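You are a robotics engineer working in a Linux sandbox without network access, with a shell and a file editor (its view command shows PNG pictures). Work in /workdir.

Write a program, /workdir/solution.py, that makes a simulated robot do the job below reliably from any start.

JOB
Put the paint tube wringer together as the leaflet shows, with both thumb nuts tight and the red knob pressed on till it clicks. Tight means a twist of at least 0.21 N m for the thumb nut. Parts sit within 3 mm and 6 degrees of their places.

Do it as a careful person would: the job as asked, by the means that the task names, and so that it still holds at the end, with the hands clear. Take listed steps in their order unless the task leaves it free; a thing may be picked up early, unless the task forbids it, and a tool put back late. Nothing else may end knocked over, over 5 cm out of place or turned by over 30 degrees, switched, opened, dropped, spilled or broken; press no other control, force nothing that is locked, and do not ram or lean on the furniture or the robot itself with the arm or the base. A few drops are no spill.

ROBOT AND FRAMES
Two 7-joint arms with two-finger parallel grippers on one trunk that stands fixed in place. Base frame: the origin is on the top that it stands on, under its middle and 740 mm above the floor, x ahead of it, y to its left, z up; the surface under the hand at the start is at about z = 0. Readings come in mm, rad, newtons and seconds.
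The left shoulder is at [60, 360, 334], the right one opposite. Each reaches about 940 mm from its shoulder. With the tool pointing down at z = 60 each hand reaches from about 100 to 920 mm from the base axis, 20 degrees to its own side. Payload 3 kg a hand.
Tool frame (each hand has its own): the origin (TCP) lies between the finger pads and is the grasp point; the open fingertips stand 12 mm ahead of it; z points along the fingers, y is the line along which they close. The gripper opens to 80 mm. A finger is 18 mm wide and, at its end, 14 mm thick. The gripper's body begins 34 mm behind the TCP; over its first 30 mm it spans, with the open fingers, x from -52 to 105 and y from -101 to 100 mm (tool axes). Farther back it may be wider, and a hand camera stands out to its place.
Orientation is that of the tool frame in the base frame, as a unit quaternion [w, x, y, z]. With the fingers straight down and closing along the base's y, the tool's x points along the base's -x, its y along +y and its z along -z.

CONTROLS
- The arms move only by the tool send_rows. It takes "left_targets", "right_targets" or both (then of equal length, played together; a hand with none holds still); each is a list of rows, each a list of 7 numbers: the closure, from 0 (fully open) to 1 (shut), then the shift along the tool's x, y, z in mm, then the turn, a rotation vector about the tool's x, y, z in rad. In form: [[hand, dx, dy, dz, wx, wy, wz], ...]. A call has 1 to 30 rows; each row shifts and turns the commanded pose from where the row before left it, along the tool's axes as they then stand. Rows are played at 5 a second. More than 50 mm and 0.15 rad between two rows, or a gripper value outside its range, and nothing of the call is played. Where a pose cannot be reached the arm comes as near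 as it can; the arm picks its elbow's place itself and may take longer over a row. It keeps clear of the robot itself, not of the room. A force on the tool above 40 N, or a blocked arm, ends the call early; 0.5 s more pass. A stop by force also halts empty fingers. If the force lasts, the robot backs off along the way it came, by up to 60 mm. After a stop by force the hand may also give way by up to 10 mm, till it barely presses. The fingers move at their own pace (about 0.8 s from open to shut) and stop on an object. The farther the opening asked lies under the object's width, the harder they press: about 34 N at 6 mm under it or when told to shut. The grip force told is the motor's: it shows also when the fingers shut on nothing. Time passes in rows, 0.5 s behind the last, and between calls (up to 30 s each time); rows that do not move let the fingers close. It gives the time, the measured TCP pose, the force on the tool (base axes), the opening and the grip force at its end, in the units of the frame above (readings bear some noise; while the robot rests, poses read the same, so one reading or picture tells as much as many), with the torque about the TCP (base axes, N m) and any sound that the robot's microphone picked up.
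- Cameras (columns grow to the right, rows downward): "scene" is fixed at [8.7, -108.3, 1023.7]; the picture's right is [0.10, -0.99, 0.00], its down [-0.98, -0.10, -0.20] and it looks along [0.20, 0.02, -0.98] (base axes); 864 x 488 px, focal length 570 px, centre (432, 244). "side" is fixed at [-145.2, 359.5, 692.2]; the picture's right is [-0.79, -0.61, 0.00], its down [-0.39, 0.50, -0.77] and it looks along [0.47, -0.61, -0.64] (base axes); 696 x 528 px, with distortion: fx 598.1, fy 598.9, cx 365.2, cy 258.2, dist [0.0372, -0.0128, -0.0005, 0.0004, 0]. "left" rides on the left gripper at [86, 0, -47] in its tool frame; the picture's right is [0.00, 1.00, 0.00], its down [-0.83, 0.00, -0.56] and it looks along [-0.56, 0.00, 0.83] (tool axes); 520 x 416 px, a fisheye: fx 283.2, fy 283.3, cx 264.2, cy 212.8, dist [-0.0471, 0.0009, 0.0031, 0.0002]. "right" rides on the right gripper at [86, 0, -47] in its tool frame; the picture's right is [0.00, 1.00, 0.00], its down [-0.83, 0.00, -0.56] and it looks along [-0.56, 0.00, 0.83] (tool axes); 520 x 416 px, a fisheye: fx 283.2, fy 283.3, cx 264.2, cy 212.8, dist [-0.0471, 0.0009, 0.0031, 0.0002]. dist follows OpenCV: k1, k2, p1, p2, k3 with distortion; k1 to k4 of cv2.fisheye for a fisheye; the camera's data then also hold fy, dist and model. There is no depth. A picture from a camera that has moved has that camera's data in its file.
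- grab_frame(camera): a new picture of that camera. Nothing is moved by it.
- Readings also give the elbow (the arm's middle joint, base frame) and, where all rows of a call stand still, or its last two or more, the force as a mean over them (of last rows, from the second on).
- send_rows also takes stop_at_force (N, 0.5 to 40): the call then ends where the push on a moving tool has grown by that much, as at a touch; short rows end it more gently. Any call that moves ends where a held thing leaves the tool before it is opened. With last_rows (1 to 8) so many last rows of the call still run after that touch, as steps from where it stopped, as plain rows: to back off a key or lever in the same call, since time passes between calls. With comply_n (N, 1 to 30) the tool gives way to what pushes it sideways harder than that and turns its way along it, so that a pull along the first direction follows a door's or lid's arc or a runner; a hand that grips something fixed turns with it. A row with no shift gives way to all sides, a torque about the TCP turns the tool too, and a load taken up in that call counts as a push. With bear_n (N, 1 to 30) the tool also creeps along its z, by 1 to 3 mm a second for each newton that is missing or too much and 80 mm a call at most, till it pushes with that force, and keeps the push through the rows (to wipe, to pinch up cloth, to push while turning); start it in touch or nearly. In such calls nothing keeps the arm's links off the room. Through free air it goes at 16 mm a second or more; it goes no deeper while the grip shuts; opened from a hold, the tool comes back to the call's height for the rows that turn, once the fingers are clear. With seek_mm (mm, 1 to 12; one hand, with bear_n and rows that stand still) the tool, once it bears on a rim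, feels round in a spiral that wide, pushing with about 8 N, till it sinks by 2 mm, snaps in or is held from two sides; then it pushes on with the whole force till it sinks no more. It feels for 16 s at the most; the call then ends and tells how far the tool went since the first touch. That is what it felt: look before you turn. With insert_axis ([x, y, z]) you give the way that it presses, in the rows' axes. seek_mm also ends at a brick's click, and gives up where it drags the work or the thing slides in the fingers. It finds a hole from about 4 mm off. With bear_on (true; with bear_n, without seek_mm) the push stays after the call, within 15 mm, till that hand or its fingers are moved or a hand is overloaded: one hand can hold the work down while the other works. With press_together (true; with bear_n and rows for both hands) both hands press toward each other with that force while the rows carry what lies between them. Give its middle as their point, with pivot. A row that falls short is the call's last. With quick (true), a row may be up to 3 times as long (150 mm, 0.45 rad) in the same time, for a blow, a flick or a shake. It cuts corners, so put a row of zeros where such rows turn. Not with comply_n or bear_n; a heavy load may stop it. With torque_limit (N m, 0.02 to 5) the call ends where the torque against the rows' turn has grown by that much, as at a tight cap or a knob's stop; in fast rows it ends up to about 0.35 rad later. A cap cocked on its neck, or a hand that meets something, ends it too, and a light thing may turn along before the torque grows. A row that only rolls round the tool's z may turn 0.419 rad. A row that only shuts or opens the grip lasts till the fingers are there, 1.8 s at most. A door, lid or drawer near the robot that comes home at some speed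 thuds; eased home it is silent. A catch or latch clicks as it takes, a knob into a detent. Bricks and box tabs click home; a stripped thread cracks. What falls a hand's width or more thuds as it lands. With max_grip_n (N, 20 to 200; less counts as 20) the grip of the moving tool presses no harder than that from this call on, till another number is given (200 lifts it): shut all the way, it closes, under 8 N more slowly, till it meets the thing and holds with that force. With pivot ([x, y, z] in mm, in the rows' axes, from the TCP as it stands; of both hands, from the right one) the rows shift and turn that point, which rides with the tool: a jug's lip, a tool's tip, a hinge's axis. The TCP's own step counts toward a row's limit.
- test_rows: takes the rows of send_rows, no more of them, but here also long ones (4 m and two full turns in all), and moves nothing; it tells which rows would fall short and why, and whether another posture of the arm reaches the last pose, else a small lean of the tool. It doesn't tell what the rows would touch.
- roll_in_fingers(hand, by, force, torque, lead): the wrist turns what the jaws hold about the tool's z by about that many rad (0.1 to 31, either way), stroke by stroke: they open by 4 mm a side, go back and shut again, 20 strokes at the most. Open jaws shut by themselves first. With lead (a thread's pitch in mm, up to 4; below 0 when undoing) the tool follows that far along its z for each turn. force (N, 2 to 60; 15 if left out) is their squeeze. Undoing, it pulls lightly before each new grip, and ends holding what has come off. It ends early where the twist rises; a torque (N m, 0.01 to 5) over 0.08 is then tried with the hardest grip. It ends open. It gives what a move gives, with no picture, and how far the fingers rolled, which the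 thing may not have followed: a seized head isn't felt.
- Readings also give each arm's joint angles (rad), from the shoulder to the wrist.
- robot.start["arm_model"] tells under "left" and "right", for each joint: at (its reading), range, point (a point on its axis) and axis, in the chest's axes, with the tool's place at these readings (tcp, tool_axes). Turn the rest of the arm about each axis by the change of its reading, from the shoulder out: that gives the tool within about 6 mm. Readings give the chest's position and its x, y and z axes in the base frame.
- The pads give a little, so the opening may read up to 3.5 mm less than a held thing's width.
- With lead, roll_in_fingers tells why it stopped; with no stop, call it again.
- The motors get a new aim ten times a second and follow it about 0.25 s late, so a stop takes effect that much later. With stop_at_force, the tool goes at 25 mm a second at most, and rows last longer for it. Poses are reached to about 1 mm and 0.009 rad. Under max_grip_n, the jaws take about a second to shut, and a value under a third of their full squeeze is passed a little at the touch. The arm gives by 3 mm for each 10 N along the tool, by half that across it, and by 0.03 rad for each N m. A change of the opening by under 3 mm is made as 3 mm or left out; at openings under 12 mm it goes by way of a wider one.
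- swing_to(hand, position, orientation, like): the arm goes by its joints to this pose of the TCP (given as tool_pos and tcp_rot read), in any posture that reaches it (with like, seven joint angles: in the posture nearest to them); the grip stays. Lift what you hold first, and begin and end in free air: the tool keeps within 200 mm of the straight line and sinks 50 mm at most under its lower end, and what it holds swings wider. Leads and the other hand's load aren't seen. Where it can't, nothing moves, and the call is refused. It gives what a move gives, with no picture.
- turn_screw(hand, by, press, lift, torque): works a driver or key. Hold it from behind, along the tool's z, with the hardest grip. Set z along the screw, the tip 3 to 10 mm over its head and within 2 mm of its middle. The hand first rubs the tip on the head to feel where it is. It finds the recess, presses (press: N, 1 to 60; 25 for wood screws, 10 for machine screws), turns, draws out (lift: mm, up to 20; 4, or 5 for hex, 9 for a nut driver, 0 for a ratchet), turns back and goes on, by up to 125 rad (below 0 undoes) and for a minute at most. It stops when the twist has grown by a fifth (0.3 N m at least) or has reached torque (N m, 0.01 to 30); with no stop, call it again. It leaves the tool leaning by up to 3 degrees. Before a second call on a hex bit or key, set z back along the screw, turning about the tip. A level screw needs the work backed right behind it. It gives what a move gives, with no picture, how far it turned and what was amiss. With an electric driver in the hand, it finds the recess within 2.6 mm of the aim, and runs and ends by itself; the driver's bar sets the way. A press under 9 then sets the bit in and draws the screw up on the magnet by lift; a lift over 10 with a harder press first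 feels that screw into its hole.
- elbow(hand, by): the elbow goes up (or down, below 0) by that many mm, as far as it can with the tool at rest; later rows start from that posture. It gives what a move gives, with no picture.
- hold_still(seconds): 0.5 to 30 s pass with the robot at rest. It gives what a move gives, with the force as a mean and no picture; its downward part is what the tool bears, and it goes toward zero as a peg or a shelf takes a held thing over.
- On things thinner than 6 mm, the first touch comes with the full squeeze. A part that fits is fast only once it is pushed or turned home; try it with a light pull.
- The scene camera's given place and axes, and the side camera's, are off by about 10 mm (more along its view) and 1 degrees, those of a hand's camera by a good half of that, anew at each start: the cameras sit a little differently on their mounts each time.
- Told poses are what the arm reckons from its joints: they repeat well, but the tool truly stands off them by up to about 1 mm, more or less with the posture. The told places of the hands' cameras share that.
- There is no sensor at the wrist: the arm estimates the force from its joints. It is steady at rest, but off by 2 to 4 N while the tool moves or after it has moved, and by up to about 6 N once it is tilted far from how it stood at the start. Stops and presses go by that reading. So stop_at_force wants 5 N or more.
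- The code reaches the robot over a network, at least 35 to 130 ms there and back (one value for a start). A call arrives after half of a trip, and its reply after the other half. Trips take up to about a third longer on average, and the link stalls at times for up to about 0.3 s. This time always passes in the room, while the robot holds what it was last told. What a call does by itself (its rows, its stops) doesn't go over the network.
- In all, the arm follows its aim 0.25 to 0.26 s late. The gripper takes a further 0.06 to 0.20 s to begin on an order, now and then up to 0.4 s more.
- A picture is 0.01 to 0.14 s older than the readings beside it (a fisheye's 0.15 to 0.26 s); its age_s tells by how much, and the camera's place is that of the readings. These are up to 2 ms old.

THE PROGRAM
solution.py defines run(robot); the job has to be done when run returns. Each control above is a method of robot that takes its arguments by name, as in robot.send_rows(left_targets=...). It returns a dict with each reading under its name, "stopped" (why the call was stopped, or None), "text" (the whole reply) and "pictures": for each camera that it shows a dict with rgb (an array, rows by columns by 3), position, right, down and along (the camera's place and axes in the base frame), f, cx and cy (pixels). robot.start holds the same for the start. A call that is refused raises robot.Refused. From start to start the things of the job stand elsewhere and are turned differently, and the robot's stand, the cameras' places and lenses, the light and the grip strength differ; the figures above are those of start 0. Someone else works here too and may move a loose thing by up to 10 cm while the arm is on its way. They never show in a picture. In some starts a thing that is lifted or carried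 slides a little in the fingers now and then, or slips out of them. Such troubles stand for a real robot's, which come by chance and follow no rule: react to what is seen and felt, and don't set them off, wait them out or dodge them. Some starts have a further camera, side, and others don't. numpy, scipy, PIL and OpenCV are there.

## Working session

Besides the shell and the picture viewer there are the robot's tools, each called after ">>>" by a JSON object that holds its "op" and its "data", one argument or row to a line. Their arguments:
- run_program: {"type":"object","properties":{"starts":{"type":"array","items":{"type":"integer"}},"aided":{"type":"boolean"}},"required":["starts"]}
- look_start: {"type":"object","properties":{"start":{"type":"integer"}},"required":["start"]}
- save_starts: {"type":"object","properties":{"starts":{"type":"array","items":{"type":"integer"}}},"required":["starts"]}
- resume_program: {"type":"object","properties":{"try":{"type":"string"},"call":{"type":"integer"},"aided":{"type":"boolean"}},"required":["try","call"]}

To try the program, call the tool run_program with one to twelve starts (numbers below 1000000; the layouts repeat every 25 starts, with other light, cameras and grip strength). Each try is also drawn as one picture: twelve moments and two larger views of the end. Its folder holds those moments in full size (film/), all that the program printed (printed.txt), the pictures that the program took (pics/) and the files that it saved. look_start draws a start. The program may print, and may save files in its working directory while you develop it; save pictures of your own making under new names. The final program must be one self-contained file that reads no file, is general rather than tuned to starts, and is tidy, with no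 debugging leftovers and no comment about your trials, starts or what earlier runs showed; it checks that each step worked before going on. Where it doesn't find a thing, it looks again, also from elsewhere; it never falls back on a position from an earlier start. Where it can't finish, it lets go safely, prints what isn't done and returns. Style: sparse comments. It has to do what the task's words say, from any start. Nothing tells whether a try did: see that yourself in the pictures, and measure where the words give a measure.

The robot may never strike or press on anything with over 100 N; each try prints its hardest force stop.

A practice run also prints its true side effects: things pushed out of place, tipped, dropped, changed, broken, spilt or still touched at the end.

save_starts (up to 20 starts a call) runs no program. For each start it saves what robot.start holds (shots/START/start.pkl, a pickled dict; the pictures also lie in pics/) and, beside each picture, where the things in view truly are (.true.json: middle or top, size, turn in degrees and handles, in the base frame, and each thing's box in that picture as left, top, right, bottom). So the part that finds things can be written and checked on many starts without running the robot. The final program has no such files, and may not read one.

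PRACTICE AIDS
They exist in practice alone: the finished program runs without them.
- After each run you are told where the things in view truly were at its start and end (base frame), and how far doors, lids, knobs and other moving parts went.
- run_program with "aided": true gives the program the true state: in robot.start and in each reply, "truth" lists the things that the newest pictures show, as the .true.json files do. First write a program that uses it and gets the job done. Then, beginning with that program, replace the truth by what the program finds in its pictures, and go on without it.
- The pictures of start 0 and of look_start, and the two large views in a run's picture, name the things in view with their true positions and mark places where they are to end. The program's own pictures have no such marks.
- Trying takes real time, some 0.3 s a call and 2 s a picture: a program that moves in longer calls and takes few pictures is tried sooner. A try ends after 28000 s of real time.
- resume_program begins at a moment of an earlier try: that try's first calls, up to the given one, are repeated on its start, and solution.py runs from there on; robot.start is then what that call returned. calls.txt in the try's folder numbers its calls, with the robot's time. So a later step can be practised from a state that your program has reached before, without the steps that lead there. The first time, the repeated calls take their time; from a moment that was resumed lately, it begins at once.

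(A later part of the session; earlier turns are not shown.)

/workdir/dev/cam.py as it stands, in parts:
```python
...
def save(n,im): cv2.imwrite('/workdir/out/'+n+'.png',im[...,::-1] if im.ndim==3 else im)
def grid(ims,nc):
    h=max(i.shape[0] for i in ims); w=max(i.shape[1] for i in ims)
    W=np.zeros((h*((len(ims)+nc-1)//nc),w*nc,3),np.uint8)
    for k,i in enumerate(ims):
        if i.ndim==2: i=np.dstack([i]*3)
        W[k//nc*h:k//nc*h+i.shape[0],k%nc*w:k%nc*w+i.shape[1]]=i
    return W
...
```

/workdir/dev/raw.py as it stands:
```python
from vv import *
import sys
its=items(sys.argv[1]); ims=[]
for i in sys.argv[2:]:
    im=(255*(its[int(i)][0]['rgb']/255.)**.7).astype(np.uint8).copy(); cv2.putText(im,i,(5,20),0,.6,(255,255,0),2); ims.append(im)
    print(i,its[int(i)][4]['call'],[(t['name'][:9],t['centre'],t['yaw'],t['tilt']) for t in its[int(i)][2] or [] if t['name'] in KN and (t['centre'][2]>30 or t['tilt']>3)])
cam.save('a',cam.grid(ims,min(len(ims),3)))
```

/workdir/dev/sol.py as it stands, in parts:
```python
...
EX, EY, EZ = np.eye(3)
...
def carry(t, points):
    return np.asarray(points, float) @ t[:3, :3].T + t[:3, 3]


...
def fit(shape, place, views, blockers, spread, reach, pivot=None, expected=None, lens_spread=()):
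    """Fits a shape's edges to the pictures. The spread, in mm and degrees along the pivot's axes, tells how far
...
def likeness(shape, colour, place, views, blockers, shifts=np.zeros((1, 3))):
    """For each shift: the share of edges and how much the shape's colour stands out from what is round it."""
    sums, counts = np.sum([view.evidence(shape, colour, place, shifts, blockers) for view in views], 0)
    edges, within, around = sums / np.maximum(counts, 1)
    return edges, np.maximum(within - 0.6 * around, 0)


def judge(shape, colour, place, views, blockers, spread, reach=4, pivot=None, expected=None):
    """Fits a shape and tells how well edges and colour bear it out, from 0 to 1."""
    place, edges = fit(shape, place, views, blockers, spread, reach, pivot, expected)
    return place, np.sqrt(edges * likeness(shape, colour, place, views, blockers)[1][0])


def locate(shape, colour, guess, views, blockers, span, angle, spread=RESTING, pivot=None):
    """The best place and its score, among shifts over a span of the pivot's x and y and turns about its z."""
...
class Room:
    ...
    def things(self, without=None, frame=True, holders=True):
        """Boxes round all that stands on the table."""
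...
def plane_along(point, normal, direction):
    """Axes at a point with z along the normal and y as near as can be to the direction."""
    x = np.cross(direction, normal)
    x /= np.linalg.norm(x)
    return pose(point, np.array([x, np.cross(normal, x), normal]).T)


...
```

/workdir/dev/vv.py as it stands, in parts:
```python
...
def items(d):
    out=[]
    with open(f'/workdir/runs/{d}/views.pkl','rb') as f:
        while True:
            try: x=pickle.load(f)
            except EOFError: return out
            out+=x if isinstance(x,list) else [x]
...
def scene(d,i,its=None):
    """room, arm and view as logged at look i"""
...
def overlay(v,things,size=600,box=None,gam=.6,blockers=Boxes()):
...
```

>>> {"op": "run_program", "data": {
  "starts": [9,10,11,13,18,6,16,21],
  "aided": true
}}

```text
start 9: the program ran to its end; ended at 1248 s after 584 calls; force stops 0; side effects: none; picture: runs/031_start9/film.png
truly, at the start (base frame, mm): long axle roller middle [196.0, -128.0, 24.0], turned 22.0 degrees; short axle roller middle [141.0, -141.0, 24.0], turned 22.0 degrees; brass pressure block middle [174.0, -261.0, 9.0], turned -116.0 degrees; brass pressure block middle [387.0, -635.0, 9.0], turned 130.0 degrees; bridge plate middle [335.0, -523.0, 4.0], turned -115.0 degrees; tube guide middle [301.0, -713.0, 8.0], turned 63.0 degrees; thumb nut middle [254.0, -520.0, 8.0], turned -11.0 degrees; thumb nut middle [213.0, -395.0, 8.0], turned 62.0 degrees; red hand knob middle [406.0, -157.0, 29.0], turned 76.0 degrees; wringer leaflet middle [574.0, -347.0, 133.0], turned -87.0 degrees; wheel chock middle [409.0, -145.0, 12.0], turned -104.0 degrees
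truly, at the end (base frame, mm): long axle roller middle [310.0, -359.0, 44.0], turned 1.0 degrees; short axle roller middle [310.0, -350.0, 67.0], turned 0.0 degrees; brass pressure block middle [310.0, -395.0, 81.0], turned 90.0 degrees; brass pressure block middle [310.0, -305.0, 81.0], turned -90.0 degrees; bridge plate middle [310.0, -351.0, 95.0], turned 90.0 degrees; tube guide middle [267.0, -350.0, 58.0], turned -90.0 degrees; thumb nut middle [293.0, -395.0, 106.0], turned -32.0 degrees; thumb nut middle [327.0, -305.0, 106.0], turned 123.0 degrees; red hand knob middle [311.0, -416.0, 44.0], turned -180.0 degrees; mold board middle [310.0, 580.0, 45.0], turned -90.0 degrees; pink mold half middle [306.0, 408.0, 13.0], turned -87.0 degrees
the right arm was stopped: stopped (right hand): the arm was blocked (arm near the robot's body); the commanded pose is now the measured one; looking again
The wringer is put together.

start 10: the program ran to its end; ended at 1062 s after 492 calls; force stops 0; side effects: none; picture: runs/031_start10/film.png
truly, at the start (base frame, mm): long axle roller middle [184.0, -133.0, 24.0], turned -35.0 degrees; short axle roller middle [144.0, -93.0, 24.0], turned -35.0 degrees; brass pressure block middle [418.0, -176.0, 9.0], turned -140.0 degrees; brass pressure block middle [328.0, -341.0, 9.0], turned -156.0 degrees; bridge plate middle [281.0, -483.0, 4.0], turned -73.0 degrees; tube guide middle [321.0, -618.0, 8.0], turned 12.0 degrees; thumb nut middle [233.0, -338.0, 8.0], turned 89.0 degrees; thumb nut middle [192.0, -397.0, 8.0], turned -138.0 degrees; red hand knob middle [376.0, -26.0, 29.0], turned 109.0 degrees; wringer leaflet middle [597.0, -260.0, 133.0], turned -96.0 degrees; wheel chock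 middle [371.0, -14.0, 12.0], turned -71.0 degrees
truly, at the end (base frame, mm): long axle roller middle [310.0, -259.0, 44.0], turned 0.0 degrees; short axle roller middle [310.0, -250.0, 68.0], turned 0.0 degrees; brass pressure block middle [310.0, -205.0, 81.0], turned -90.0 degrees; brass pressure block middle [310.0, -295.0, 81.0], turned -90.0 degrees; bridge plate middle [310.0, -250.0, 95.0], turned 90.0 degrees; tube guide middle [267.0, -250.0, 58.0], turned -90.0 degrees; thumb nut middle [293.0, -295.0, 106.0], turned -70.0 degrees; thumb nut middle [327.0, -205.0, 106.0], turned -26.0 degrees; red hand knob middle [310.0, -316.0, 44.0], turned 179.0 degrees; pink mold half middle [306.0, 508.0, 13.0], turned -87.0 degrees; mold board middle [310.0, 680.0, 45.0], turned -90.0 degrees; pressure plate middle [399.0, 455.0, 5.0], turned -92.0 degrees; wooden wedge middle [255.0, 428.0, 8.0], turned -87.0 degrees
The wringer is put together.

start 11: the program ran to its end; ended at 1067 s after 478 calls; force stops 0; side effects: none; picture: runs/031_start11/film.png
truly, at the start (base frame, mm): long axle roller middle [223.0, -188.0, 24.0], turned 10.0 degrees; short axle roller middle [166.0, -188.0, 24.0], turned 10.0 degrees; brass pressure block middle [378.0, -438.0, 9.0], turned -65.0 degrees; brass pressure block middle [211.0, -495.0, 9.0], turned -59.0 degrees; bridge plate middle [305.0, -631.0, 4.0], turned -116.0 degrees; tube guide middle [183.0, -394.0, 8.0], turned 99.0 degrees; thumb nut middle [147.0, -616.0, 8.0], turned -133.0 degrees; thumb nut middle [147.0, -779.0, 8.0], turned 88.0 degrees; red hand knob middle [382.0, -251.0, 29.0], turned 75.0 degrees; wringer leaflet middle [577.0, -311.0, 133.0], turned -77.0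 degrees; wheel chock middle [385.0, -239.0, 12.0], turned -105.0 degrees
truly, at the end (base frame, mm): long axle roller middle [310.0, -409.0, 44.0], turned 0.0 degrees; short axle roller middle [310.0, -399.0, 67.0], turned 180.0 degrees; brass pressure block middle [310.0, -354.0, 81.0], turned -90.0 degrees; bridge plate middle [311.0, -400.0, 95.0], turned -90.0 degrees; tube guide middle [267.0, -400.0, 58.0], turned -89.0 degrees; thumb nut middle [293.0, -445.0, 106.0], turned -78.0 degrees; thumb nut middle [327.0, -355.0, 106.0], turned -51.0 degrees; red hand knob middle [310.0, -466.0, 44.0], turned 177.0 degrees
The wringer is put together.

start 13: the program ran to its end; ended at 1311 s after 607 calls; force stops 0; side effects: none; picture: runs/031_start13/film.png
truly, at the start (base frame, mm): long axle roller middle [149.0, -119.0, 24.0], turned -12.0 degrees; short axle roller middle [96.0, -99.0, 24.0], turned -12.0 degrees; brass pressure block middle [226.0, -270.0, 9.0], turned -90.0 degrees; brass pressure block middle [186.0, -213.0, 9.0], turned 155.0 degrees; bridge plate middle [250.0, -427.0, 4.0], turned -91.0 degrees; tube guide middle [238.0, -588.0, 8.0], turned 63.0 degrees; thumb nut middle [307.0, -144.0, 8.0], turned 60.0 degrees; thumb nut middle [171.0, -268.0, 8.0], turned -46.0 degrees; red hand knob middle [370.0, -17.0, 29.0], turned 101.0 degrees; wringer leaflet middle [541.0, -160.0, 133.0], turned -84.0 degrees; wheel chock middle [367.0, -4.0, 12.0], turned -79.0 degrees
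truly, at the end (base frame, mm): long axle roller middle [310.0, -259.0, 44.0], turned 0.0 degrees; short axle roller middle [310.0, -250.0, 68.0], turned 0.0 degrees; brass pressure block middle [310.0, -205.0, 81.0], turned -90.0 degrees; brass pressure block middle [310.0, -295.0, 81.0], turned 90.0 degrees; bridge plate middle [311.0, -249.0, 95.0], turned -90.0 degrees; tube guide middle [267.0, -250.0, 58.0], turned 90.0 degrees; thumb nut middle [327.0, -205.0, 106.0], turned -5.0 degrees; thumb nut middle [293.0, -295.0, 106.0], turned -21.0 degrees; red hand knob middle [311.0, -316.0, 44.0], turned 1.0 degrees; pink mold half middle [306.0, 508.0, 13.0], turned -87.0 degrees; pressure plate middle [399.0, 455.0, 5.0], turned -92.0 degrees; wooden wedge middle [255.0, 428.0, 8.0], turned -87.0 degrees
The wringer is put together.

start 18: the program ran to its end; ended at 1075 s after 500 calls; force stops 0; side effects: none; picture: runs/031_start18/film.png
truly, at the start (base frame, mm): long axle roller middle [216.0, -140.0, 24.0], turned -17.0 degrees; short axle roller middle [165.0, -115.0, 24.0], turned -17.0 degrees; brass pressure block middle [170.0, -562.0, 9.0], turned 50.0 degrees; brass pressure block middle [107.0, -251.0, 9.0], turned 176.0 degrees; bridge plate middle [359.0, -397.0, 4.0], turned -60.0 degrees; tube guide middle [396.0, -235.0, 8.0], turned 36.0 degrees; thumb nut middle [319.0, -600.0, 8.0], turned -151.0 degrees; thumb nut middle [332.0, -549.0, 8.0], turned -174.0 degrees; red hand knob middle [378.0, -55.0, 29.0], turned 127.0 degrees; wringer leaflet middle [585.0, -253.0, 133.0], turned -83.0 degrees; wheel chock middle [370.0, -45.0, 12.0], turned -53.0 degrees
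truly, at the end (base frame, mm): long axle roller middle [310.0, -259.0, 44.0], turned 0.0 degrees; short axle roller middle [310.0, -250.0, 68.0], turned -180.0 degrees; brass pressure block middle [310.0, -205.0, 81.0], turned 90.0 degrees; brass pressure block middle [310.0, -295.0, 81.0], turned 90.0 degrees; bridge plate middle [310.0, -251.0, 95.0], turned 90.0 degrees; tube guide middle [267.0, -249.0, 58.0], turned 90.0 degrees; thumb nut middle [327.0, -205.0, 106.0], turned -125.0 degrees; thumb nut middle [293.0, -295.0, 106.0], turned -44.0 degrees; red hand knob middle [310.0, -316.0, 44.0], turned 0.0 degrees; pink mold half middle [306.0, 508.0, 13.0], turned -87.0 degrees; blue mold half middle [216.0, 508.0, 10.0], turned -87.0 degrees; pressure plate middle [399.0, 455.0, 5.0], turned -92.0 degrees; wooden wedge middle [255.0, 428.0, 8.0], turned -87.0 degrees
The wringer is put together.

start 6: the program ran to its end; ended at 1334 s after 580 calls; force stops 0; side effects: none; picture: runs/031_start6/film.png
truly, at the start (base frame, mm): long axle roller middle [206.0, -208.0, 24.0], turned 22.0 degrees; short axle roller middle [151.0, -221.0, 24.0], turned 22.0 degrees; brass pressure block middle [278.0, -471.0, 9.0], turned -88.0 degrees; brass pressure block middle [363.0, -263.0, 9.0], turned 167.0 degrees; bridge plate middle [206.0, -557.0, 4.0], turned -80.0 degrees; tube guide middle [339.0, -646.0, 8.0], turned 135.0 degrees; thumb nut middle [202.0, -715.0, 8.0], turned -100.0 degrees; thumb nut middle [191.0, -408.0, 8.0], turned 143.0 degrees; red hand knob middle [356.0, -133.0, 29.0], turned 125.0 degrees; wringer leaflet middle [537.0, -313.0, 133.0], turned -90.0 degrees; wheel chock middle [349.0, -123.0,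 12.0], turned -55.0 degrees
truly, at the end (base frame, mm): long axle roller middle [310.0, -359.0, 44.0], turned 1.0 degrees; short axle roller middle [310.0, -350.0, 67.0], turned 0.0 degrees; brass pressure block middle [310.0, -395.0, 81.0], turned -90.0 degrees; brass pressure block middle [310.0, -305.0, 81.0], turned 90.0 degrees; bridge plate middle [311.0, -351.0, 95.0], turned -90.0 degrees; tube guide middle [268.0, -350.0, 58.0], turned -90.0 degrees; thumb nut middle [327.0, -305.0, 106.0], turned 119.0 degrees; thumb nut middle [293.0, -395.0, 106.0], turned 91.0 degrees; red hand knob middle [311.0, -416.0, 44.0], turned -180.0 degrees; mold board middle [310.0, 580.0, 45.0], turned -90.0 degrees; pink mold half middle [306.0, 408.0, 13.0], turned -87.0 degrees
the brass block is not between the fingers; looking again
The wringer is put together.

start 16: the program ran to its end; ended at 800 s after 387 calls; force stops 2, the hardest at 44 N; side effects: none; picture: runs/031_start16/film.png
truly, at the start (base frame, mm): long axle roller middle [266.0, -135.0, 24.0], turned -11.0 degrees; short axle roller middle [213.0, -115.0, 24.0], turned -11.0 degrees; brass pressure block middle [289.0, -443.0, 9.0], turned -7.0 degrees; brass pressure block middle [292.0, -253.0, 9.0], turned -139.0 degrees; bridge plate middle [290.0, -591.0, 4.0], turned -78.0 degrees; tube guide middle [406.0, -278.0, 8.0], turned -114.0 degrees; thumb nut middle [380.0, -483.0, 8.0], turned 132.0 degrees; thumb nut middle [169.0, -439.0, 8.0], turned 116.0 degrees; red hand knob middle [363.0, -141.0, 29.0], turned 120.0 degrees; wringer leaflet middle [584.0, -254.0, 133.0], turned -96.0 degrees; wheel chock middle [356.0, -129.0, 12.0], turned -60.0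 degrees; roller cradle middle [241.0, -121.0, 14.0], turned -101.0 degrees
truly, at the end (base frame, mm): long axle roller middle [439.0, -631.0, 12.0], turned 155.0 degrees; short axle roller middle [213.0, -115.0, 24.0], turned -11.0 degrees; brass pressure block middle [289.0, -443.0, 9.0], turned -7.0 degrees; brass pressure block middle [292.0, -253.0, 9.0], turned -139.0 degrees; bridge plate middle [290.0, -591.0, 4.0], turned -78.0 degrees; tube guide middle [406.0, -278.0, 8.0], turned -114.0 degrees; thumb nut middle [380.0, -483.0, 8.0], turned 132.0 degrees; thumb nut middle [169.0, -439.0, 8.0], turned 116.0 degrees; red hand knob middle [363.0, -141.0, 29.0], turned 120.0 degrees; mold board middle [310.0, 580.0, 45.0], turned -90.0 degrees; green funnel middle [390.0, 767.0, 27.0], turned -90.0 degrees; pink mold half middle [306.0, 408.0, 13.0], turned -87.0 degrees
the right hand met something on its way; looking again
no long roller is in sight; looking again
no long roller is in sight; looking again
Stopped, since the long roller was not found. Not done: long roller, short roller, brass block, brass block, bridge plate, thumb nut, thumb nut, tube guide, red knob

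start 21: the program ran to its end; ended at 371 s after 180 calls; force stops 0; side effects: none; picture: runs/031_start21/film.png
truly, at the start (base frame, mm): long axle roller middle [213.0, -277.0, 24.0], turned -21.0 degrees; short axle roller middle [164.0, -248.0, 24.0], turned -21.0 degrees; brass pressure block middle [141.0, -155.0, 9.0], turned 84.0 degrees; brass pressure block middle [355.0, -338.0, 9.0], turned 43.0 degrees; bridge plate middle [241.0, -649.0, 4.0], turned -110.0 degrees; tube guide middle [341.0, -578.0, 8.0], turned 168.0 degrees; thumb nut middle [39.0, -603.0, 8.0], turned 166.0 degrees; thumb nut middle [331.0, -384.0, 8.0], turned -4.0 degrees; red hand knob middle [306.0, -228.0, 29.0], turned 86.0 degrees; wringer leaflet middle [495.0, -486.0, 133.0], turned -89.0 degrees; wheel chock middle [307.0, -215.0, 12.0], turned -94.0 degrees
truly, at the end (base frame, mm): long axle roller middle [213.0, -277.0, 24.0], turned -21.0 degrees; short axle roller middle [164.0, -248.0, 24.0], turned -21.0 degrees; brass pressure block middle [141.0, -155.0, 9.0], turned 84.0 degrees; brass pressure block middle [355.0, -338.0, 9.0], turned 43.0 degrees; bridge plate middle [241.0, -649.0, 4.0], turned -110.0 degrees; tube guide middle [341.0, -578.0, 8.0], turned 168.0 degrees; thumb nut middle [39.0, -603.0, 8.0], turned 166.0 degrees; thumb nut middle [331.0, -384.0, 8.0], turned -4.0 degrees; red hand knob middle [306.0, -228.0, 29.0], turned 86.0 degrees; wringer leaflet middle [495.0, -486.0, 133.0], turned -89.0 degrees
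no long roller is in sight; looking again
Stopped, since no camera can get a view of the table. Not done: long roller, short roller, brass block, brass block, bridge plate, thumb nut, thumb nut, tube guide, red knob
```

```bash
cd /workdir; cut -c1-230 runs/031_start16/out.txt | head -50; echo; cut -c1-230 runs/031_start21/out.txt
```

```text
#0 #1 #2 #3 #4 #5 leaflet 0.23 [ 490. -243.] -6
#6 #7 #8 #9 right camera fitted, share 0.77 0 [-1.765  1.323 -1.842 -0.008 -0.007 -0.003] [ 309.5 -350.1   -0. ] 0.08
leaflet 0.64 [ 487. -244.] -6
long roller [(0.75, 268.0, -126.0), (0.46, 507.0, -95.0), (0.41, 39.0, -279.0)]
short roller [(0.79, 213.0, -115.0)]
red knob [(0.79, 364.0, -141.0)]
bridge plate [(0.99, 290.0, -592.0)]
tube guide [(0.85, 407.0, -277.0)]
brass block [(0.72, 292.0, -252.0), (0.71, 288.0, -444.0), (0.64, 350.0, -159.0)]
brass block [(0.71, 288.0, -444.0), (0.64, 350.0, -159.0), (0.5, 291.0, -91.0)]
thumb nut [(0.93, 381.0, -484.0)]
thumb nut [(0.95, 167.0, -440.0)]
[step 0 call 56 cpu 45] hemmed tube guide 13.2 []
hemmed brass block 15.3 []
hemmed brass block 13.1 []
hemmed thumb nut 11.6 []
hemmed thumb nut 14.6 []
#10 long roller right direct 8.0 at 114.0
  above: 0.78 [-0.53  1.21  0.06  0.    0.   -0.  ]
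#11   down: 0.40 [ 0.18 -1.65  2.25 -0.    0.    0.  ]
#12   in hand: 0.37/0.33 [0.1 0.2 0.2] [-0.   0.9 -0. ]  frame: 0.69 [-0.2 -0.6  1.9]
#13   in hand: 0.32/0.49 [ 2.  -1.1 11.8] [ 0.2 10.2  1.1]  frame: 0.67 [-0.3 -0.4  1.9]
  in: True [ 1.5  0.7 30.9] [2.9 3.4 0. ]
  in: True [-0.7 -0.6  9.7] [-2.4  0.3  3.2]
  in: True [-0.6 -1.3  9.2] [-1.4 -1.1  3.8]
  seek: [-2.  -2.7  7.3] : [[1.0, 0.0, 0.0], [0.0, 1.0, 0.0], [0.0, 0.0, 1.0]]
  in: True [-1.7 -2.8  7.1] [-2.6 -1.7 -0.3]
  seek: [-2.2 -2.4  7. ] : [[1.0, 0.0, 0.0], [0.0, 1.0, 0.0], [0.0, 0.0, 1.0]]
  the long roller does not go in
  the right arm was stopped: stopped (right hand): the force on the tool passed its limit at 44 N (the readings are from after the stop); the commanded pose is now the measured one
R #14   in hand: 0.48/0.58 [-1.3 -0.4 -2.3] [ 0.  10.3  0.3]  frame: 0.76 [ 0.7 -0.7  1.9]
  the right hand met something on its way
the right hand met something on its way; looking again
[recover call 109] #15 #16 #17 long roller [(0.74, 435.0, -640.0), (0.73, 435.0, -640.0), (0.44, 88.0, -422.0)]
#18 #19 #20   examined [0.3, 0.36]
#21 #22 #23   examined [0.35, 0.0]
#24 #25 #26 #27 #28 #29 long roller [(0.74, 435.0, -640.0), (0.72, 435.0, -641.0), (0.5, 444.0, -622.0)]
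#30 #31 #32 #33 #34 #35 long roller [(0.74, 435.0, -640.0), (0.72, 435.0, -641.0), (0.5, 444.0, -622.0)]
no long roller is in sight; looking again
[recover call 198] #36 #37 #38 long roller [(0.72, 435.0, -640.0), (0.7, 435.0, -641.0), (0.53, 444.0, -622.0)]
#39 #40 #41   examined [0.1, 0.39]
#42 #43 #44   examined [0.0, 0.0]
#45 #46 #47 #48 #49 #50 long roller [(0.72, 435.0, -640.0), (0.7, 435.0, -641.0), (0.53, 444.0, -622.0)]
#51 #52 #53 #54 #55 #56 long roller [(0.72, 435.0, -640.0), (0.7, 435.0, -641.0), (0.53, 444.0, -622.0)]
no long roller is in sight; looking again
[recover call 292] #57 #58 #59 long roller [(0.77, 435.0, -640.0), (0.71, 435.0, -641.0), (0.54, 443.0, -623.0)]
#60 #61 #62   examined [0.1, 0.38]
#63 #64 #65   examined [0.0, 0.0]
#66 #67 #68 #69 #70 #71 long roller [(0.77, 435.0, -640.0), (0.71, 435.0, -641.0), (0.53, 443.0, -623.0)]
#72 #73 #74 #75 #76 #77 long roller [(0.77, 435.0, -640.0), (0.71, 435.0, -641.0), (0.53, 443.0, -623.0)]

#0 #1 #2 #3 #4 #5 leaflet 0.45 [ 402. -489.] 1
#6 #7 #8 #9 right camera fitted, share 0.69 0 [-5.167  2.224 10.93   0.003  0.002  0.009] [ 260.2 -399.8    0.7] -0.13
leaflet 0.76 [ 398. -488.] 1
long roller [(0.63, 217.0, -268.0), (0.52, 406.0, -649.0), (0.46, 405.0, -535.0)]
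#10 #11 #12   examined [0.44]
short roller [(0.52, 406.0, -649.0), (0.49, 164.0, -247.0), (0.44, 35.0, -277.0)]
#13 #14 #15   examined [0.53]
#16 #17 #18   examined [0.57]
red knob [(0.77, 308.0, -228.0)]
bridge plate [(0.95, 241.0, -649.0)]
tube guide [(0.87, 341.0, -578.0)]
brass block [(0.79, 356.0, -338.0), (0.78, 141.0, -154.0)]
brass block [(0.78, 141.0, -154.0), (0.51, 245.0, -231.0), (0.45, 212.0, -316.0)]
thumb nut [(0.91, 39.0, -602.0)]
thumb nut [(0.86, 332.0, -384.0)]
#19 #20 #21 #22 #23 #24 long roller [(0.46, 406.0, -649.0), (0.43, 36.0, -277.0), (0.38, 27.0, -444.0)]
#25 #26 #27   examined [0.35, 0.22]
#28 #29 #30 #31 #32 #33 long roller [(0.44, 31.0, -276.0), (0.43, 394.0, -465.0), (0.37, 27.0, -444.0)]
  [no way] True #34 #35 #36   examined [0.26, 0.0]
[step 0 call 176 cpu 135] no long roller is in sight; looking again
[recover call 176] Stopped, since no camera can get a view of the table. Not done: long roller, short roller, brass block, brass block, bridge plate, thumb nut, thumb nut, tube guide, red knob
```

```bash
cd /workdir/dev; python raw.py 031_start16 10 11 12 13 14 18
```

```text
10 65 [('long axle', [266.0, -135.0, 24.0], -11.0, 90), ('short axl', [213.0, -115.0, 24.0], -11.0, 90), ('red hand ', [363.0, -141.0, 29.0], 120.0, 90)]
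11 69 [('long axle', [266.0, -135.0, 24.0], -11.0, 90), ('short axl', [213.0, -115.0, 24.0], -11.0, 90), ('red hand ', [363.0, -141.0, 29.0], 120.0, 90)]
12 82 [('long axle', [311.0, -359.0, 113.0], 0.0, 90), ('short axl', [213.0, -115.0, 24.0], -11.0, 90), ('red hand ', [363.0, -141.0, 29.0], 120.0, 90)]
13 85 [('long axle', [310.0, -359.0, 100.0], 1.0, 90), ('short axl', [213.0, -115.0, 24.0], -11.0, 90), ('red hand ', [363.0, -141.0, 29.0], 120.0, 90)]
14 108 [('long axle', [301.0, -364.0, 117.0], 120.0, 119), ('short axl', [213.0, -115.0, 24.0], -11.0, 90), ('red hand ', [363.0, -141.0, 29.0], 120.0, 90)]
18 133 [('long axle', [439.0, -631.0, 12.0], 155.0, 90), ('short axl', [213.0, -115.0, 24.0], -11.0, 90), ('red hand ', [363.0, -141.0, 29.0], 120.0, 90)]
```

View /workdir/out/a.png

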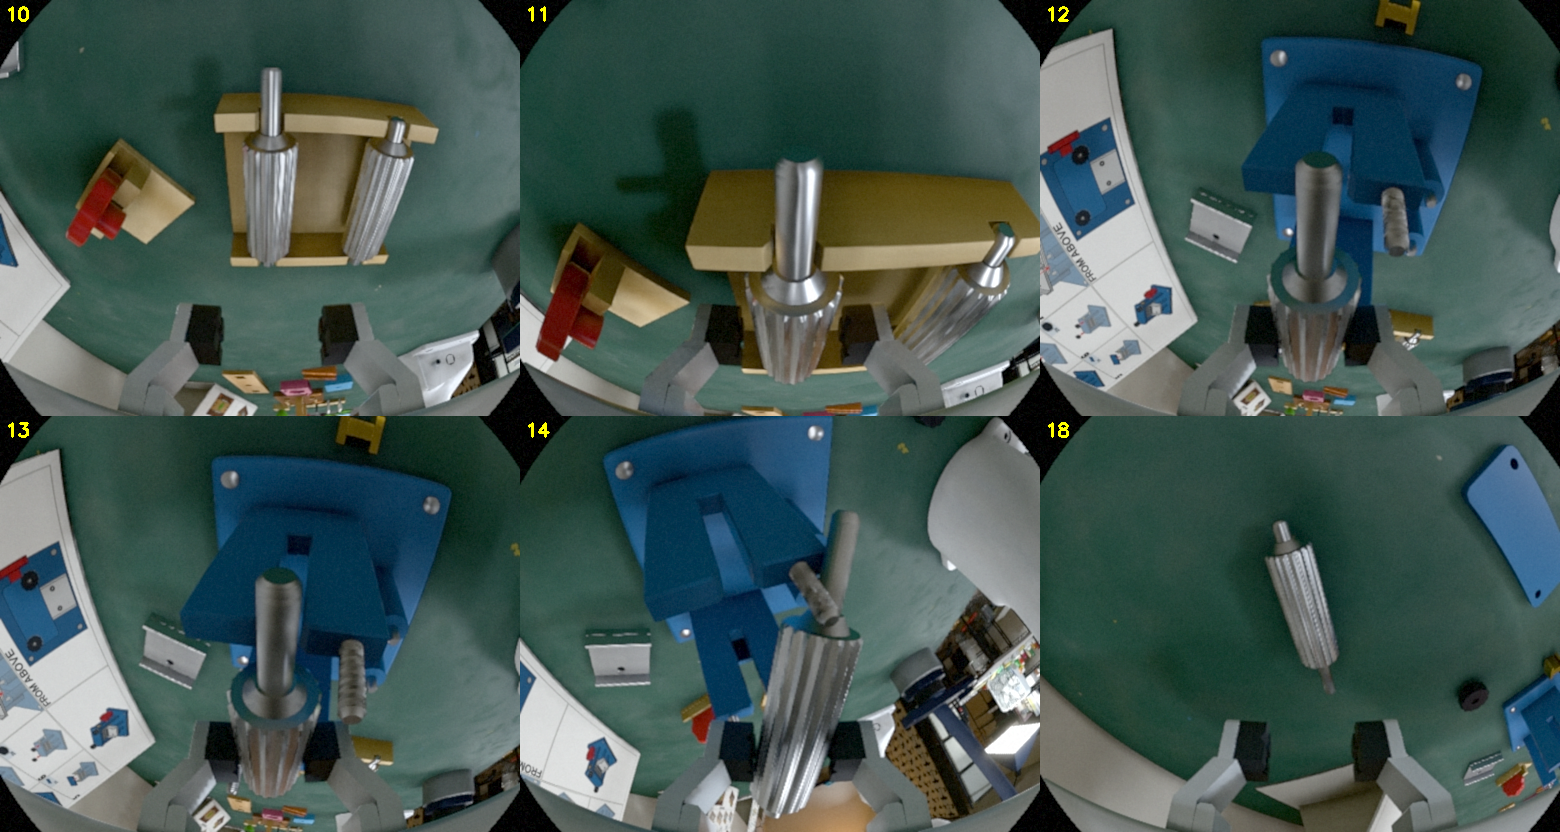

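```bash
cd /workdir/dev; cat z.py e2.py; sed -n 26,45p vv.py; cat lay.py | cut -c1-220 | head -40
```

```text
from vv import *
import sys
# z.py TRY kindprefix i j ... : zoom on the part; magenta = logged estimate refitted, cyan = truth
d=sys.argv[1]; its=items(d); ims=[]
for i in sys.argv[3:]:
    i=int(i); room,A,v=scene(d,i,its)
    c=[(k,p) for k,p in room.truth if k.name.startswith(sys.argv[2])]
    k,p=min(c,key=lambda x:np.linalg.norm(x[1][:3,3]-v.tool[:3,3]))
    if A.held and A.held.kind is k: p=v.tool@A.in_hand
    bl=room.fixtures()
    q,s=judge(k.shape,k.colour,p,[v],bl,(2,2,1,.3,.3,2),6)
    im=overlay(v,[(k.shape,q)],480,blockers=bl,gam=.5); cv2.putText(im,f'{i} {s:.2f} {(q-p)[:3,3].round(1)}',(5,20),0,.6,(255,255,0),2); ims.append(im)
cam.save('a',cam.grid(ims,4))
from vv import *
import sys
def picks(d):
    its=items(d); out=[]
    for i in range(2,len(its)-1):
        st=[x[4] for x in its[i-2:i+2]]
        if st[2]['held'] is not None and st[1]['held'] is None and st[3]['held'] is not None: out.append(i-2)
    return its,out
def tc(its,i,kind,near):
    c=[np.array(t['centre']) for t in its[i][2] or [] if KN.get(t['name']) is kind]
    return min(c,key=lambda p:np.linalg.norm(p-near)) if c else np.full(3,np.nan)
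import re
def closing(d,call):
    L=open(f'/workdir/runs/{d}/log.txt').read(); m=re.search(r'\n%d send_rows.*\n(.*)'%(call+1),L)[1]
    g=lambda k:json.loads(re.search(k+r': (\[.*?\])',m)[1]); w,x,y,z=g('right_tcp_rot')
    return pose(g('right_tool_pos'),Rotation.from_quat([x,y,z,w]).as_matrix())
if __name__=='__main__':
  for d in sys.argv[1:]:
    its,ps=picks(d)
    for h in ps:
        (r0,A0,v0),(r1,A1,v1),(r2,A2,v2),(r3,A3,v3)=[scene(d,h+k,its) for k in range(4)]
        kind=A2.held.kind; idx=its[h+2][4]['held']; part=r1.parts[idx]; v0.arm=v1.arm
        bl=r1.things(part,holders=False); P=part.place; mid=lambda T:carry(T,kind.shape.middle)
        T0=np.array([310,round(r3.frame[1,3]/50)*50,0])
        a,_=judge(kind.shape,kind.colour,P,[v1],bl,(1.5,1.5,1.5,.3,.3,2),6)
        b,_=fit(kind.shape,P,[v0,v1],bl,(2,2,1.5,.3,.3,2),6)
        b2,_=judge(kind.shape,kind.colour,b,[v1],bl,(.5,.5,.5,.3,.3,1),3)
        out=[]
        for est in (a,b2):
            ih=inverse(closing(d,its[h+1][4]['call']))@est
            pv=plane_along(carry(v3.tool,(0,0,5)),v3.tool[:3,1],-EZ)
            pl,s=judge(kind.shape,kind.colour,v3.tool@ih,[v3],r3.things(),(.7,1,1,.6,.6,1),4,pv)
            seat=min((s_ for k,s_ in STEPS if k is kind),key=lambda s_:np.linalg.norm((r3.frame@s_-pl)[:3,3]))
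            fr,sh=fit(FRAME_SHAPE,r3.frame,[v3],r3.things(frame=False)+kind.boxes.at(pl,1.5),(1.5,1.5,1.5,.2,.2,.4),4,r3.frame@seat)
            ferr=(fr@seat)[:3,3]-(T0+seat[:3,3]); t=tc(its,h+3,kind,mid(pl))
            out+=[(mid(v3.tool@ih)-t-ferr)@v3.tool[:3,:3],(mid(pl)-t-ferr)@v3.tool[:3,:3]]
        t=tc(its,h+1,kind,mid(a))
        print(d[-3:],h,kind.name[:6].ljust(6),'pick',*[((mid(x)-t)@v1.tool[:3,:3]).round(1) for x in (P,a,b,b2)],'| ferr',(ferr@v3.tool[:3,:3]).round(1),'| rel',*[o.round(1) for o in out])
def overlay(v,things,size=600,box=None,gam=.6,blockers=Boxes()):
    pts=[]
    for shape,place in things:
        idx=shape.facing(carry(inverse(place),v.camera[:3,3])); P=carry(place,shape.points[idx]); pts.append(v.project(P[v.sees(P,blockers)]))
    uv=np.concatenate(pts) if pts else np.zeros((0,2))
    if box is None: lo=np.maximum(pts[0].min(0)-20,0).astype(int); hi=np.minimum(pts[0].max(0)+20,[520,416]).astype(int)
    else: lo,hi=np.array(box[:2]),np.array(box[2:])
    k=size/(hi-lo).max(); im=cv2.resize((255*(v.rgb/255.)**gam).astype(np.uint8)[lo[1]:hi[1],lo[0]:hi[0]],None,fx=k,fy=k,interpolation=cv2.INTER_CUBIC)
    for a in uv: cv2.circle(im,tuple(np.round(((a-lo+.5)*k-.5)*16).astype(int)),14,(255,0,255),-1,cv2.LINE_AA,4)
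    return im
import json,glob,pickle,types
from sol import *
np.set_printoptions(precision=2,suppress=True,linewidth=200)
FR={0:(300,-150),1:(305,-355),2:(294,-246),3:(274,-264),4:(295,-343),5:(296.4,-249.5),6:(302,-372),7:(300,-176),8:(293,-245),9:(296,-360),10:(304,-240),11:(282,-406),12:(293,-351),13:(286,-266),14:(296,-246),15:(300,-359
KN={'long axle roller':LONG_ROLLER,'short axle roller':SHORT_ROLLER,'brass pressure block':BLOCK,'bridge plate':BRIDGE,'thumb nut':NUT,'tube guide':GUIDE,'red hand knob':KNOB}
def from_truth(t):
    k=KN[t['name']]; x,y,z=t['centre']
    if 'roller' in k.name: return k,shift(x,y,z)@spin(EZ,t['yaw'])@shift(y=9.5 if k is LONG_ROLLER else 0)
    if k is KNOB: return k,shift(x,y,z)@spin(EZ,t['yaw']-90)@shift(y=-1)
    return k,shift(x,y,z-t['size'][2]/2)@spin(EZ,t['yaw']-90)
def things(s):
    th={}
    for f in glob.glob(f'/workdir/shots/{s%25}/pics/*.true.json'):
        for t in json.load(open(f))['things']: th[(t['name'],tuple(t['centre']))]=t
    return list(th.values())
def layout(s):
    d=pickle.load(open(f'/workdir/shots/{s}/start.pkl','rb')); rb=types.SimpleNamespace(start=d)
    arms=[Arm(rb,'right'),Arm(rb,'left')]; room=Room(arms)
    room.frame=shift(260 if s==21 else 310,-350 if s==24 else min((-150,-250,-350,-400),key=lambda y:abs(y-FR[s][1]))); room.span=(-80,740,-780 if s in(0,7,22) else -880 if FR[s][1]>-300 else -980,200)
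    room.leaflet=shift(480,-330); room.surveyed=True
    for t in things(s):
        if t['name'] in KN:
            k,p=from_truth(t); room.parts.append(Part(k,p))
            if k is KNOB: room.chock=p
            if k is SHORT_ROLLER: room.cradle=p@shift(28)
        elif t['name']=='wringer leaflet': room.leaflet=shift(*t['centre'][:2])@spin(EZ,t['yaw']+90)@shift(-96)
    return room
def park(arm):
    T=shift(400,250,400)@HAND_DOWN if arm.side=='left' else shift(330,-600,330)@spin(EZ,-40)@HAND_DOWN
    q=arm.chain.postures(T); arm.q=q[np.argmin(np.abs(q[:,2])+np.abs(q[:,4]))]; arm.tool=T
```

```bash
cd /workdir/dev; cat > z2.py <<'E'
from vv import *
import sys
ims=[]
for a in sys.argv[1:]:
    d,i=a.split(':'); i=int(i); its=items(d); room,A,v=scene(d,i,its)
    k=A.held.kind; p=v.tool@A.in_hand; bl=room.things()
    pv=plane_along(carry(v.tool,(0,0,5)),v.tool[:3,1],-EZ)
    q,s=judge(k.shape,k.colour,p,[v],bl,(.7,1,1,.6,.6,1),3,pv)
    q2,s2=locate(k.shape,k.colour,p,[v],bl,(-2,2,-2,12),14,(.7,4,1.2,.8,.8,5),pv)
    for q,s in ((q,s),(q2,s2)):
        e=fit(k.shape,q,[v],bl,(.01,)*6,2,pv)[1]; c=likeness(k.shape,k.colour,q,[v],bl)
        im=overlay(v,[(k.shape,q)],480,blockers=bl,gam=.5,box=(140,120,390,416)); cv2.putText(im,f'{i} {s:.2f} e{e:.2f} c{c[1][0]:.2f} {(q-p)[:3,3].round(1)}',(5,20),0,.5,(255,255,0),2); ims.append(im)
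cam.save('a',cam.grid(ims,4))
E
python z2.py 031_start16:12 031_start16:13 030_start9:28 030_start9:20
```

```text
(no output)
```

View /workdir/out/a.png

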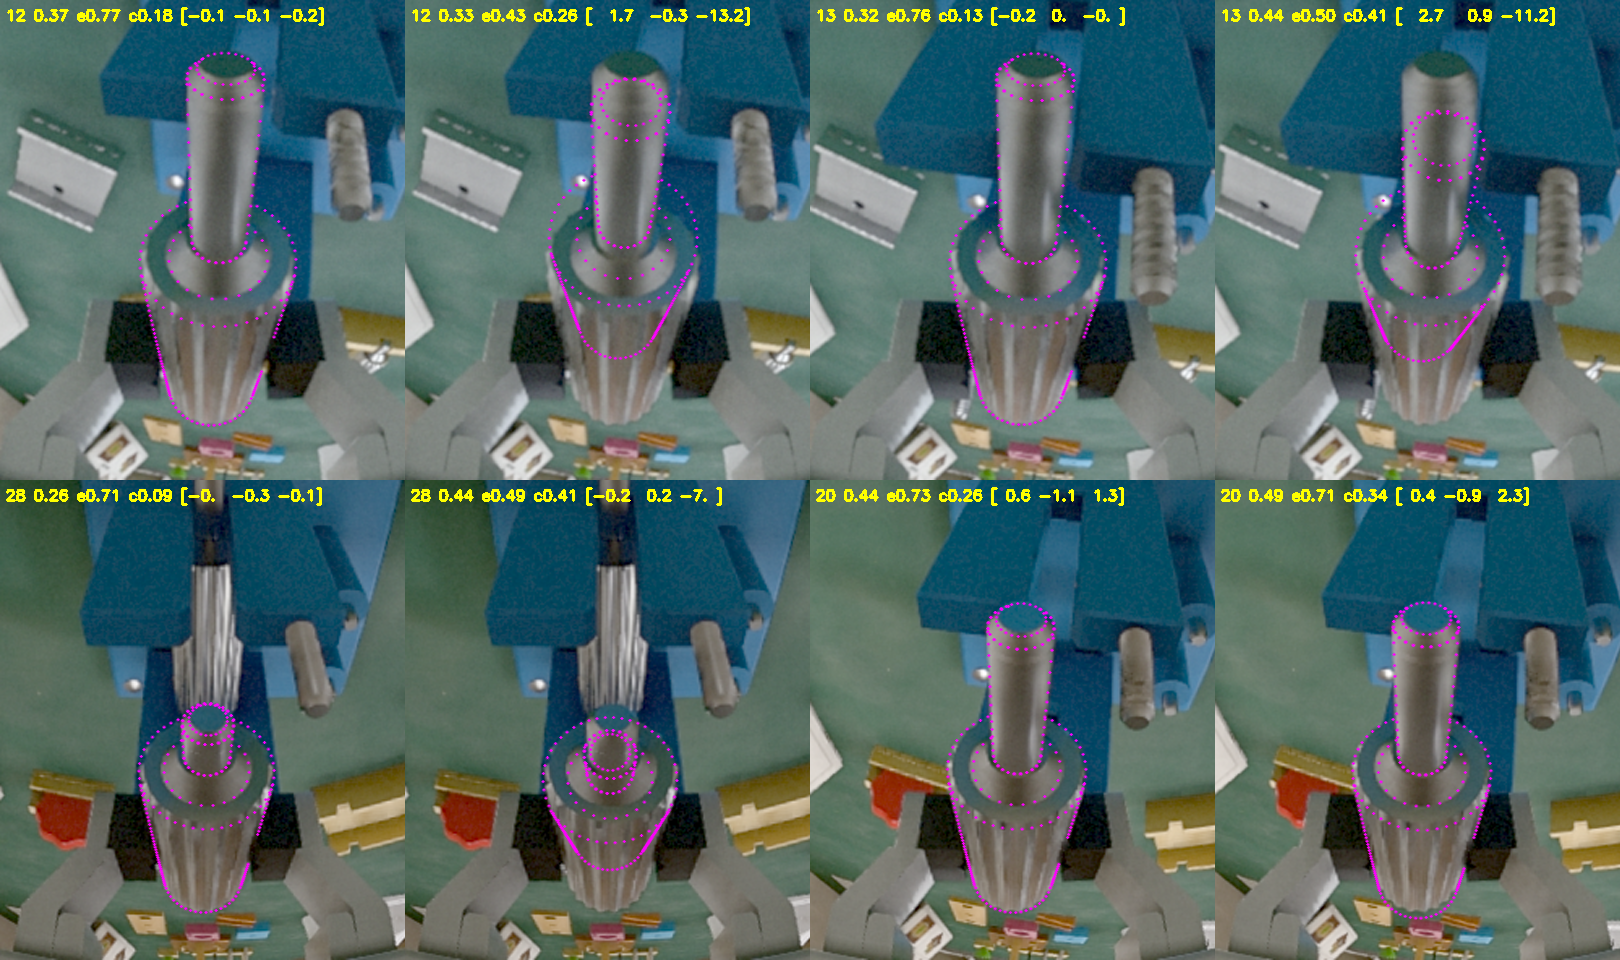

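```bash
cd /workdir/dev; python raw.py 031_start21 10 11 12 13 16 17 >/dev/null; cat v9.py
```

```text
from v8 import *
import glob,os
def recal(d):
    room,room0,views=survey_views(d); A=views[0].arm
    for v in views: v.arm=A
    cal=views[-4:]; true=shift(310,round(room.frame[1,3]/50)*50); place=room.frame
    for reach in (10,6): place,share=fit(FRAME_SHAPE,place,cal,room.things(frame=False),(15,15,.7,.3,.3,20),reach,lens_spread=LENS_SPREAD)
    room.frame=place
    return room,room0,views,f'{d[4:]:8s} {share:.2f} {(place-true)[:3,3].round(1)} {heading(place):.2f}'
if __name__=='__main__':
  for d in sys.argv[1:]:
    room,room0,views,txt=recal(d); out=[]; t=time.time()
    for kind in (LONG_ROLLER, SHORT_ROLLER, KNOB, BRIDGE, GUIDE, BLOCK, BLOCK, NUT, NUT):
        f=sorted(detect(kind,kind.stocked,views,room.things(),room.field()),key=lambda r:-r[1])
        taken=room.things(frame=False,holders=kind not in (LONG_ROLLER,SHORT_ROLLER,KNOB))
        f=[(p,s) for p,s in f if taken.distances(np.r_[carry(p,kind.shape.middle)[:2],3]).min()>=6]
        if not f: out.append(f'{kind.name} NONE'); continue
        c=[p for p in room0.parts if p.kind is kind]
        T=min(c,key=lambda p:np.linalg.norm(p.place[:2,3]-f[0][0][:2,3])).place
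        e=np.linalg.norm(f[0][0][:2,3]-T[:2,3]); da=abs((heading(f[0][0])-heading(T)+180)%360-180)
        if kind in (SHORT_ROLLER,BRIDGE,GUIDE,BLOCK): da=min(da,180-da)
        if kind is NUT: da=0
        false=max([s for p,s in f if min(np.linalg.norm(q.place[:2,3]-p[:2,3]) for q in c)>25],default=0)
        out.append(f'{kind.name.split()[0][:4]} {f[0][1]:.2f}/{false:.2f}'+(f' !!{e:.0f}mm,{da:.0f}deg' if e>2.5 or da>3 else ''))
        room.parts.append(Part(kind,f[0][0]))
        if kind is LONG_ROLLER: room.cradle=f[0][0]@shift(-28)
        if kind is KNOB: room.chock=f[0][0]
    print(txt,*out,'%.0fs'%(time.time()-t),flush=True)
```

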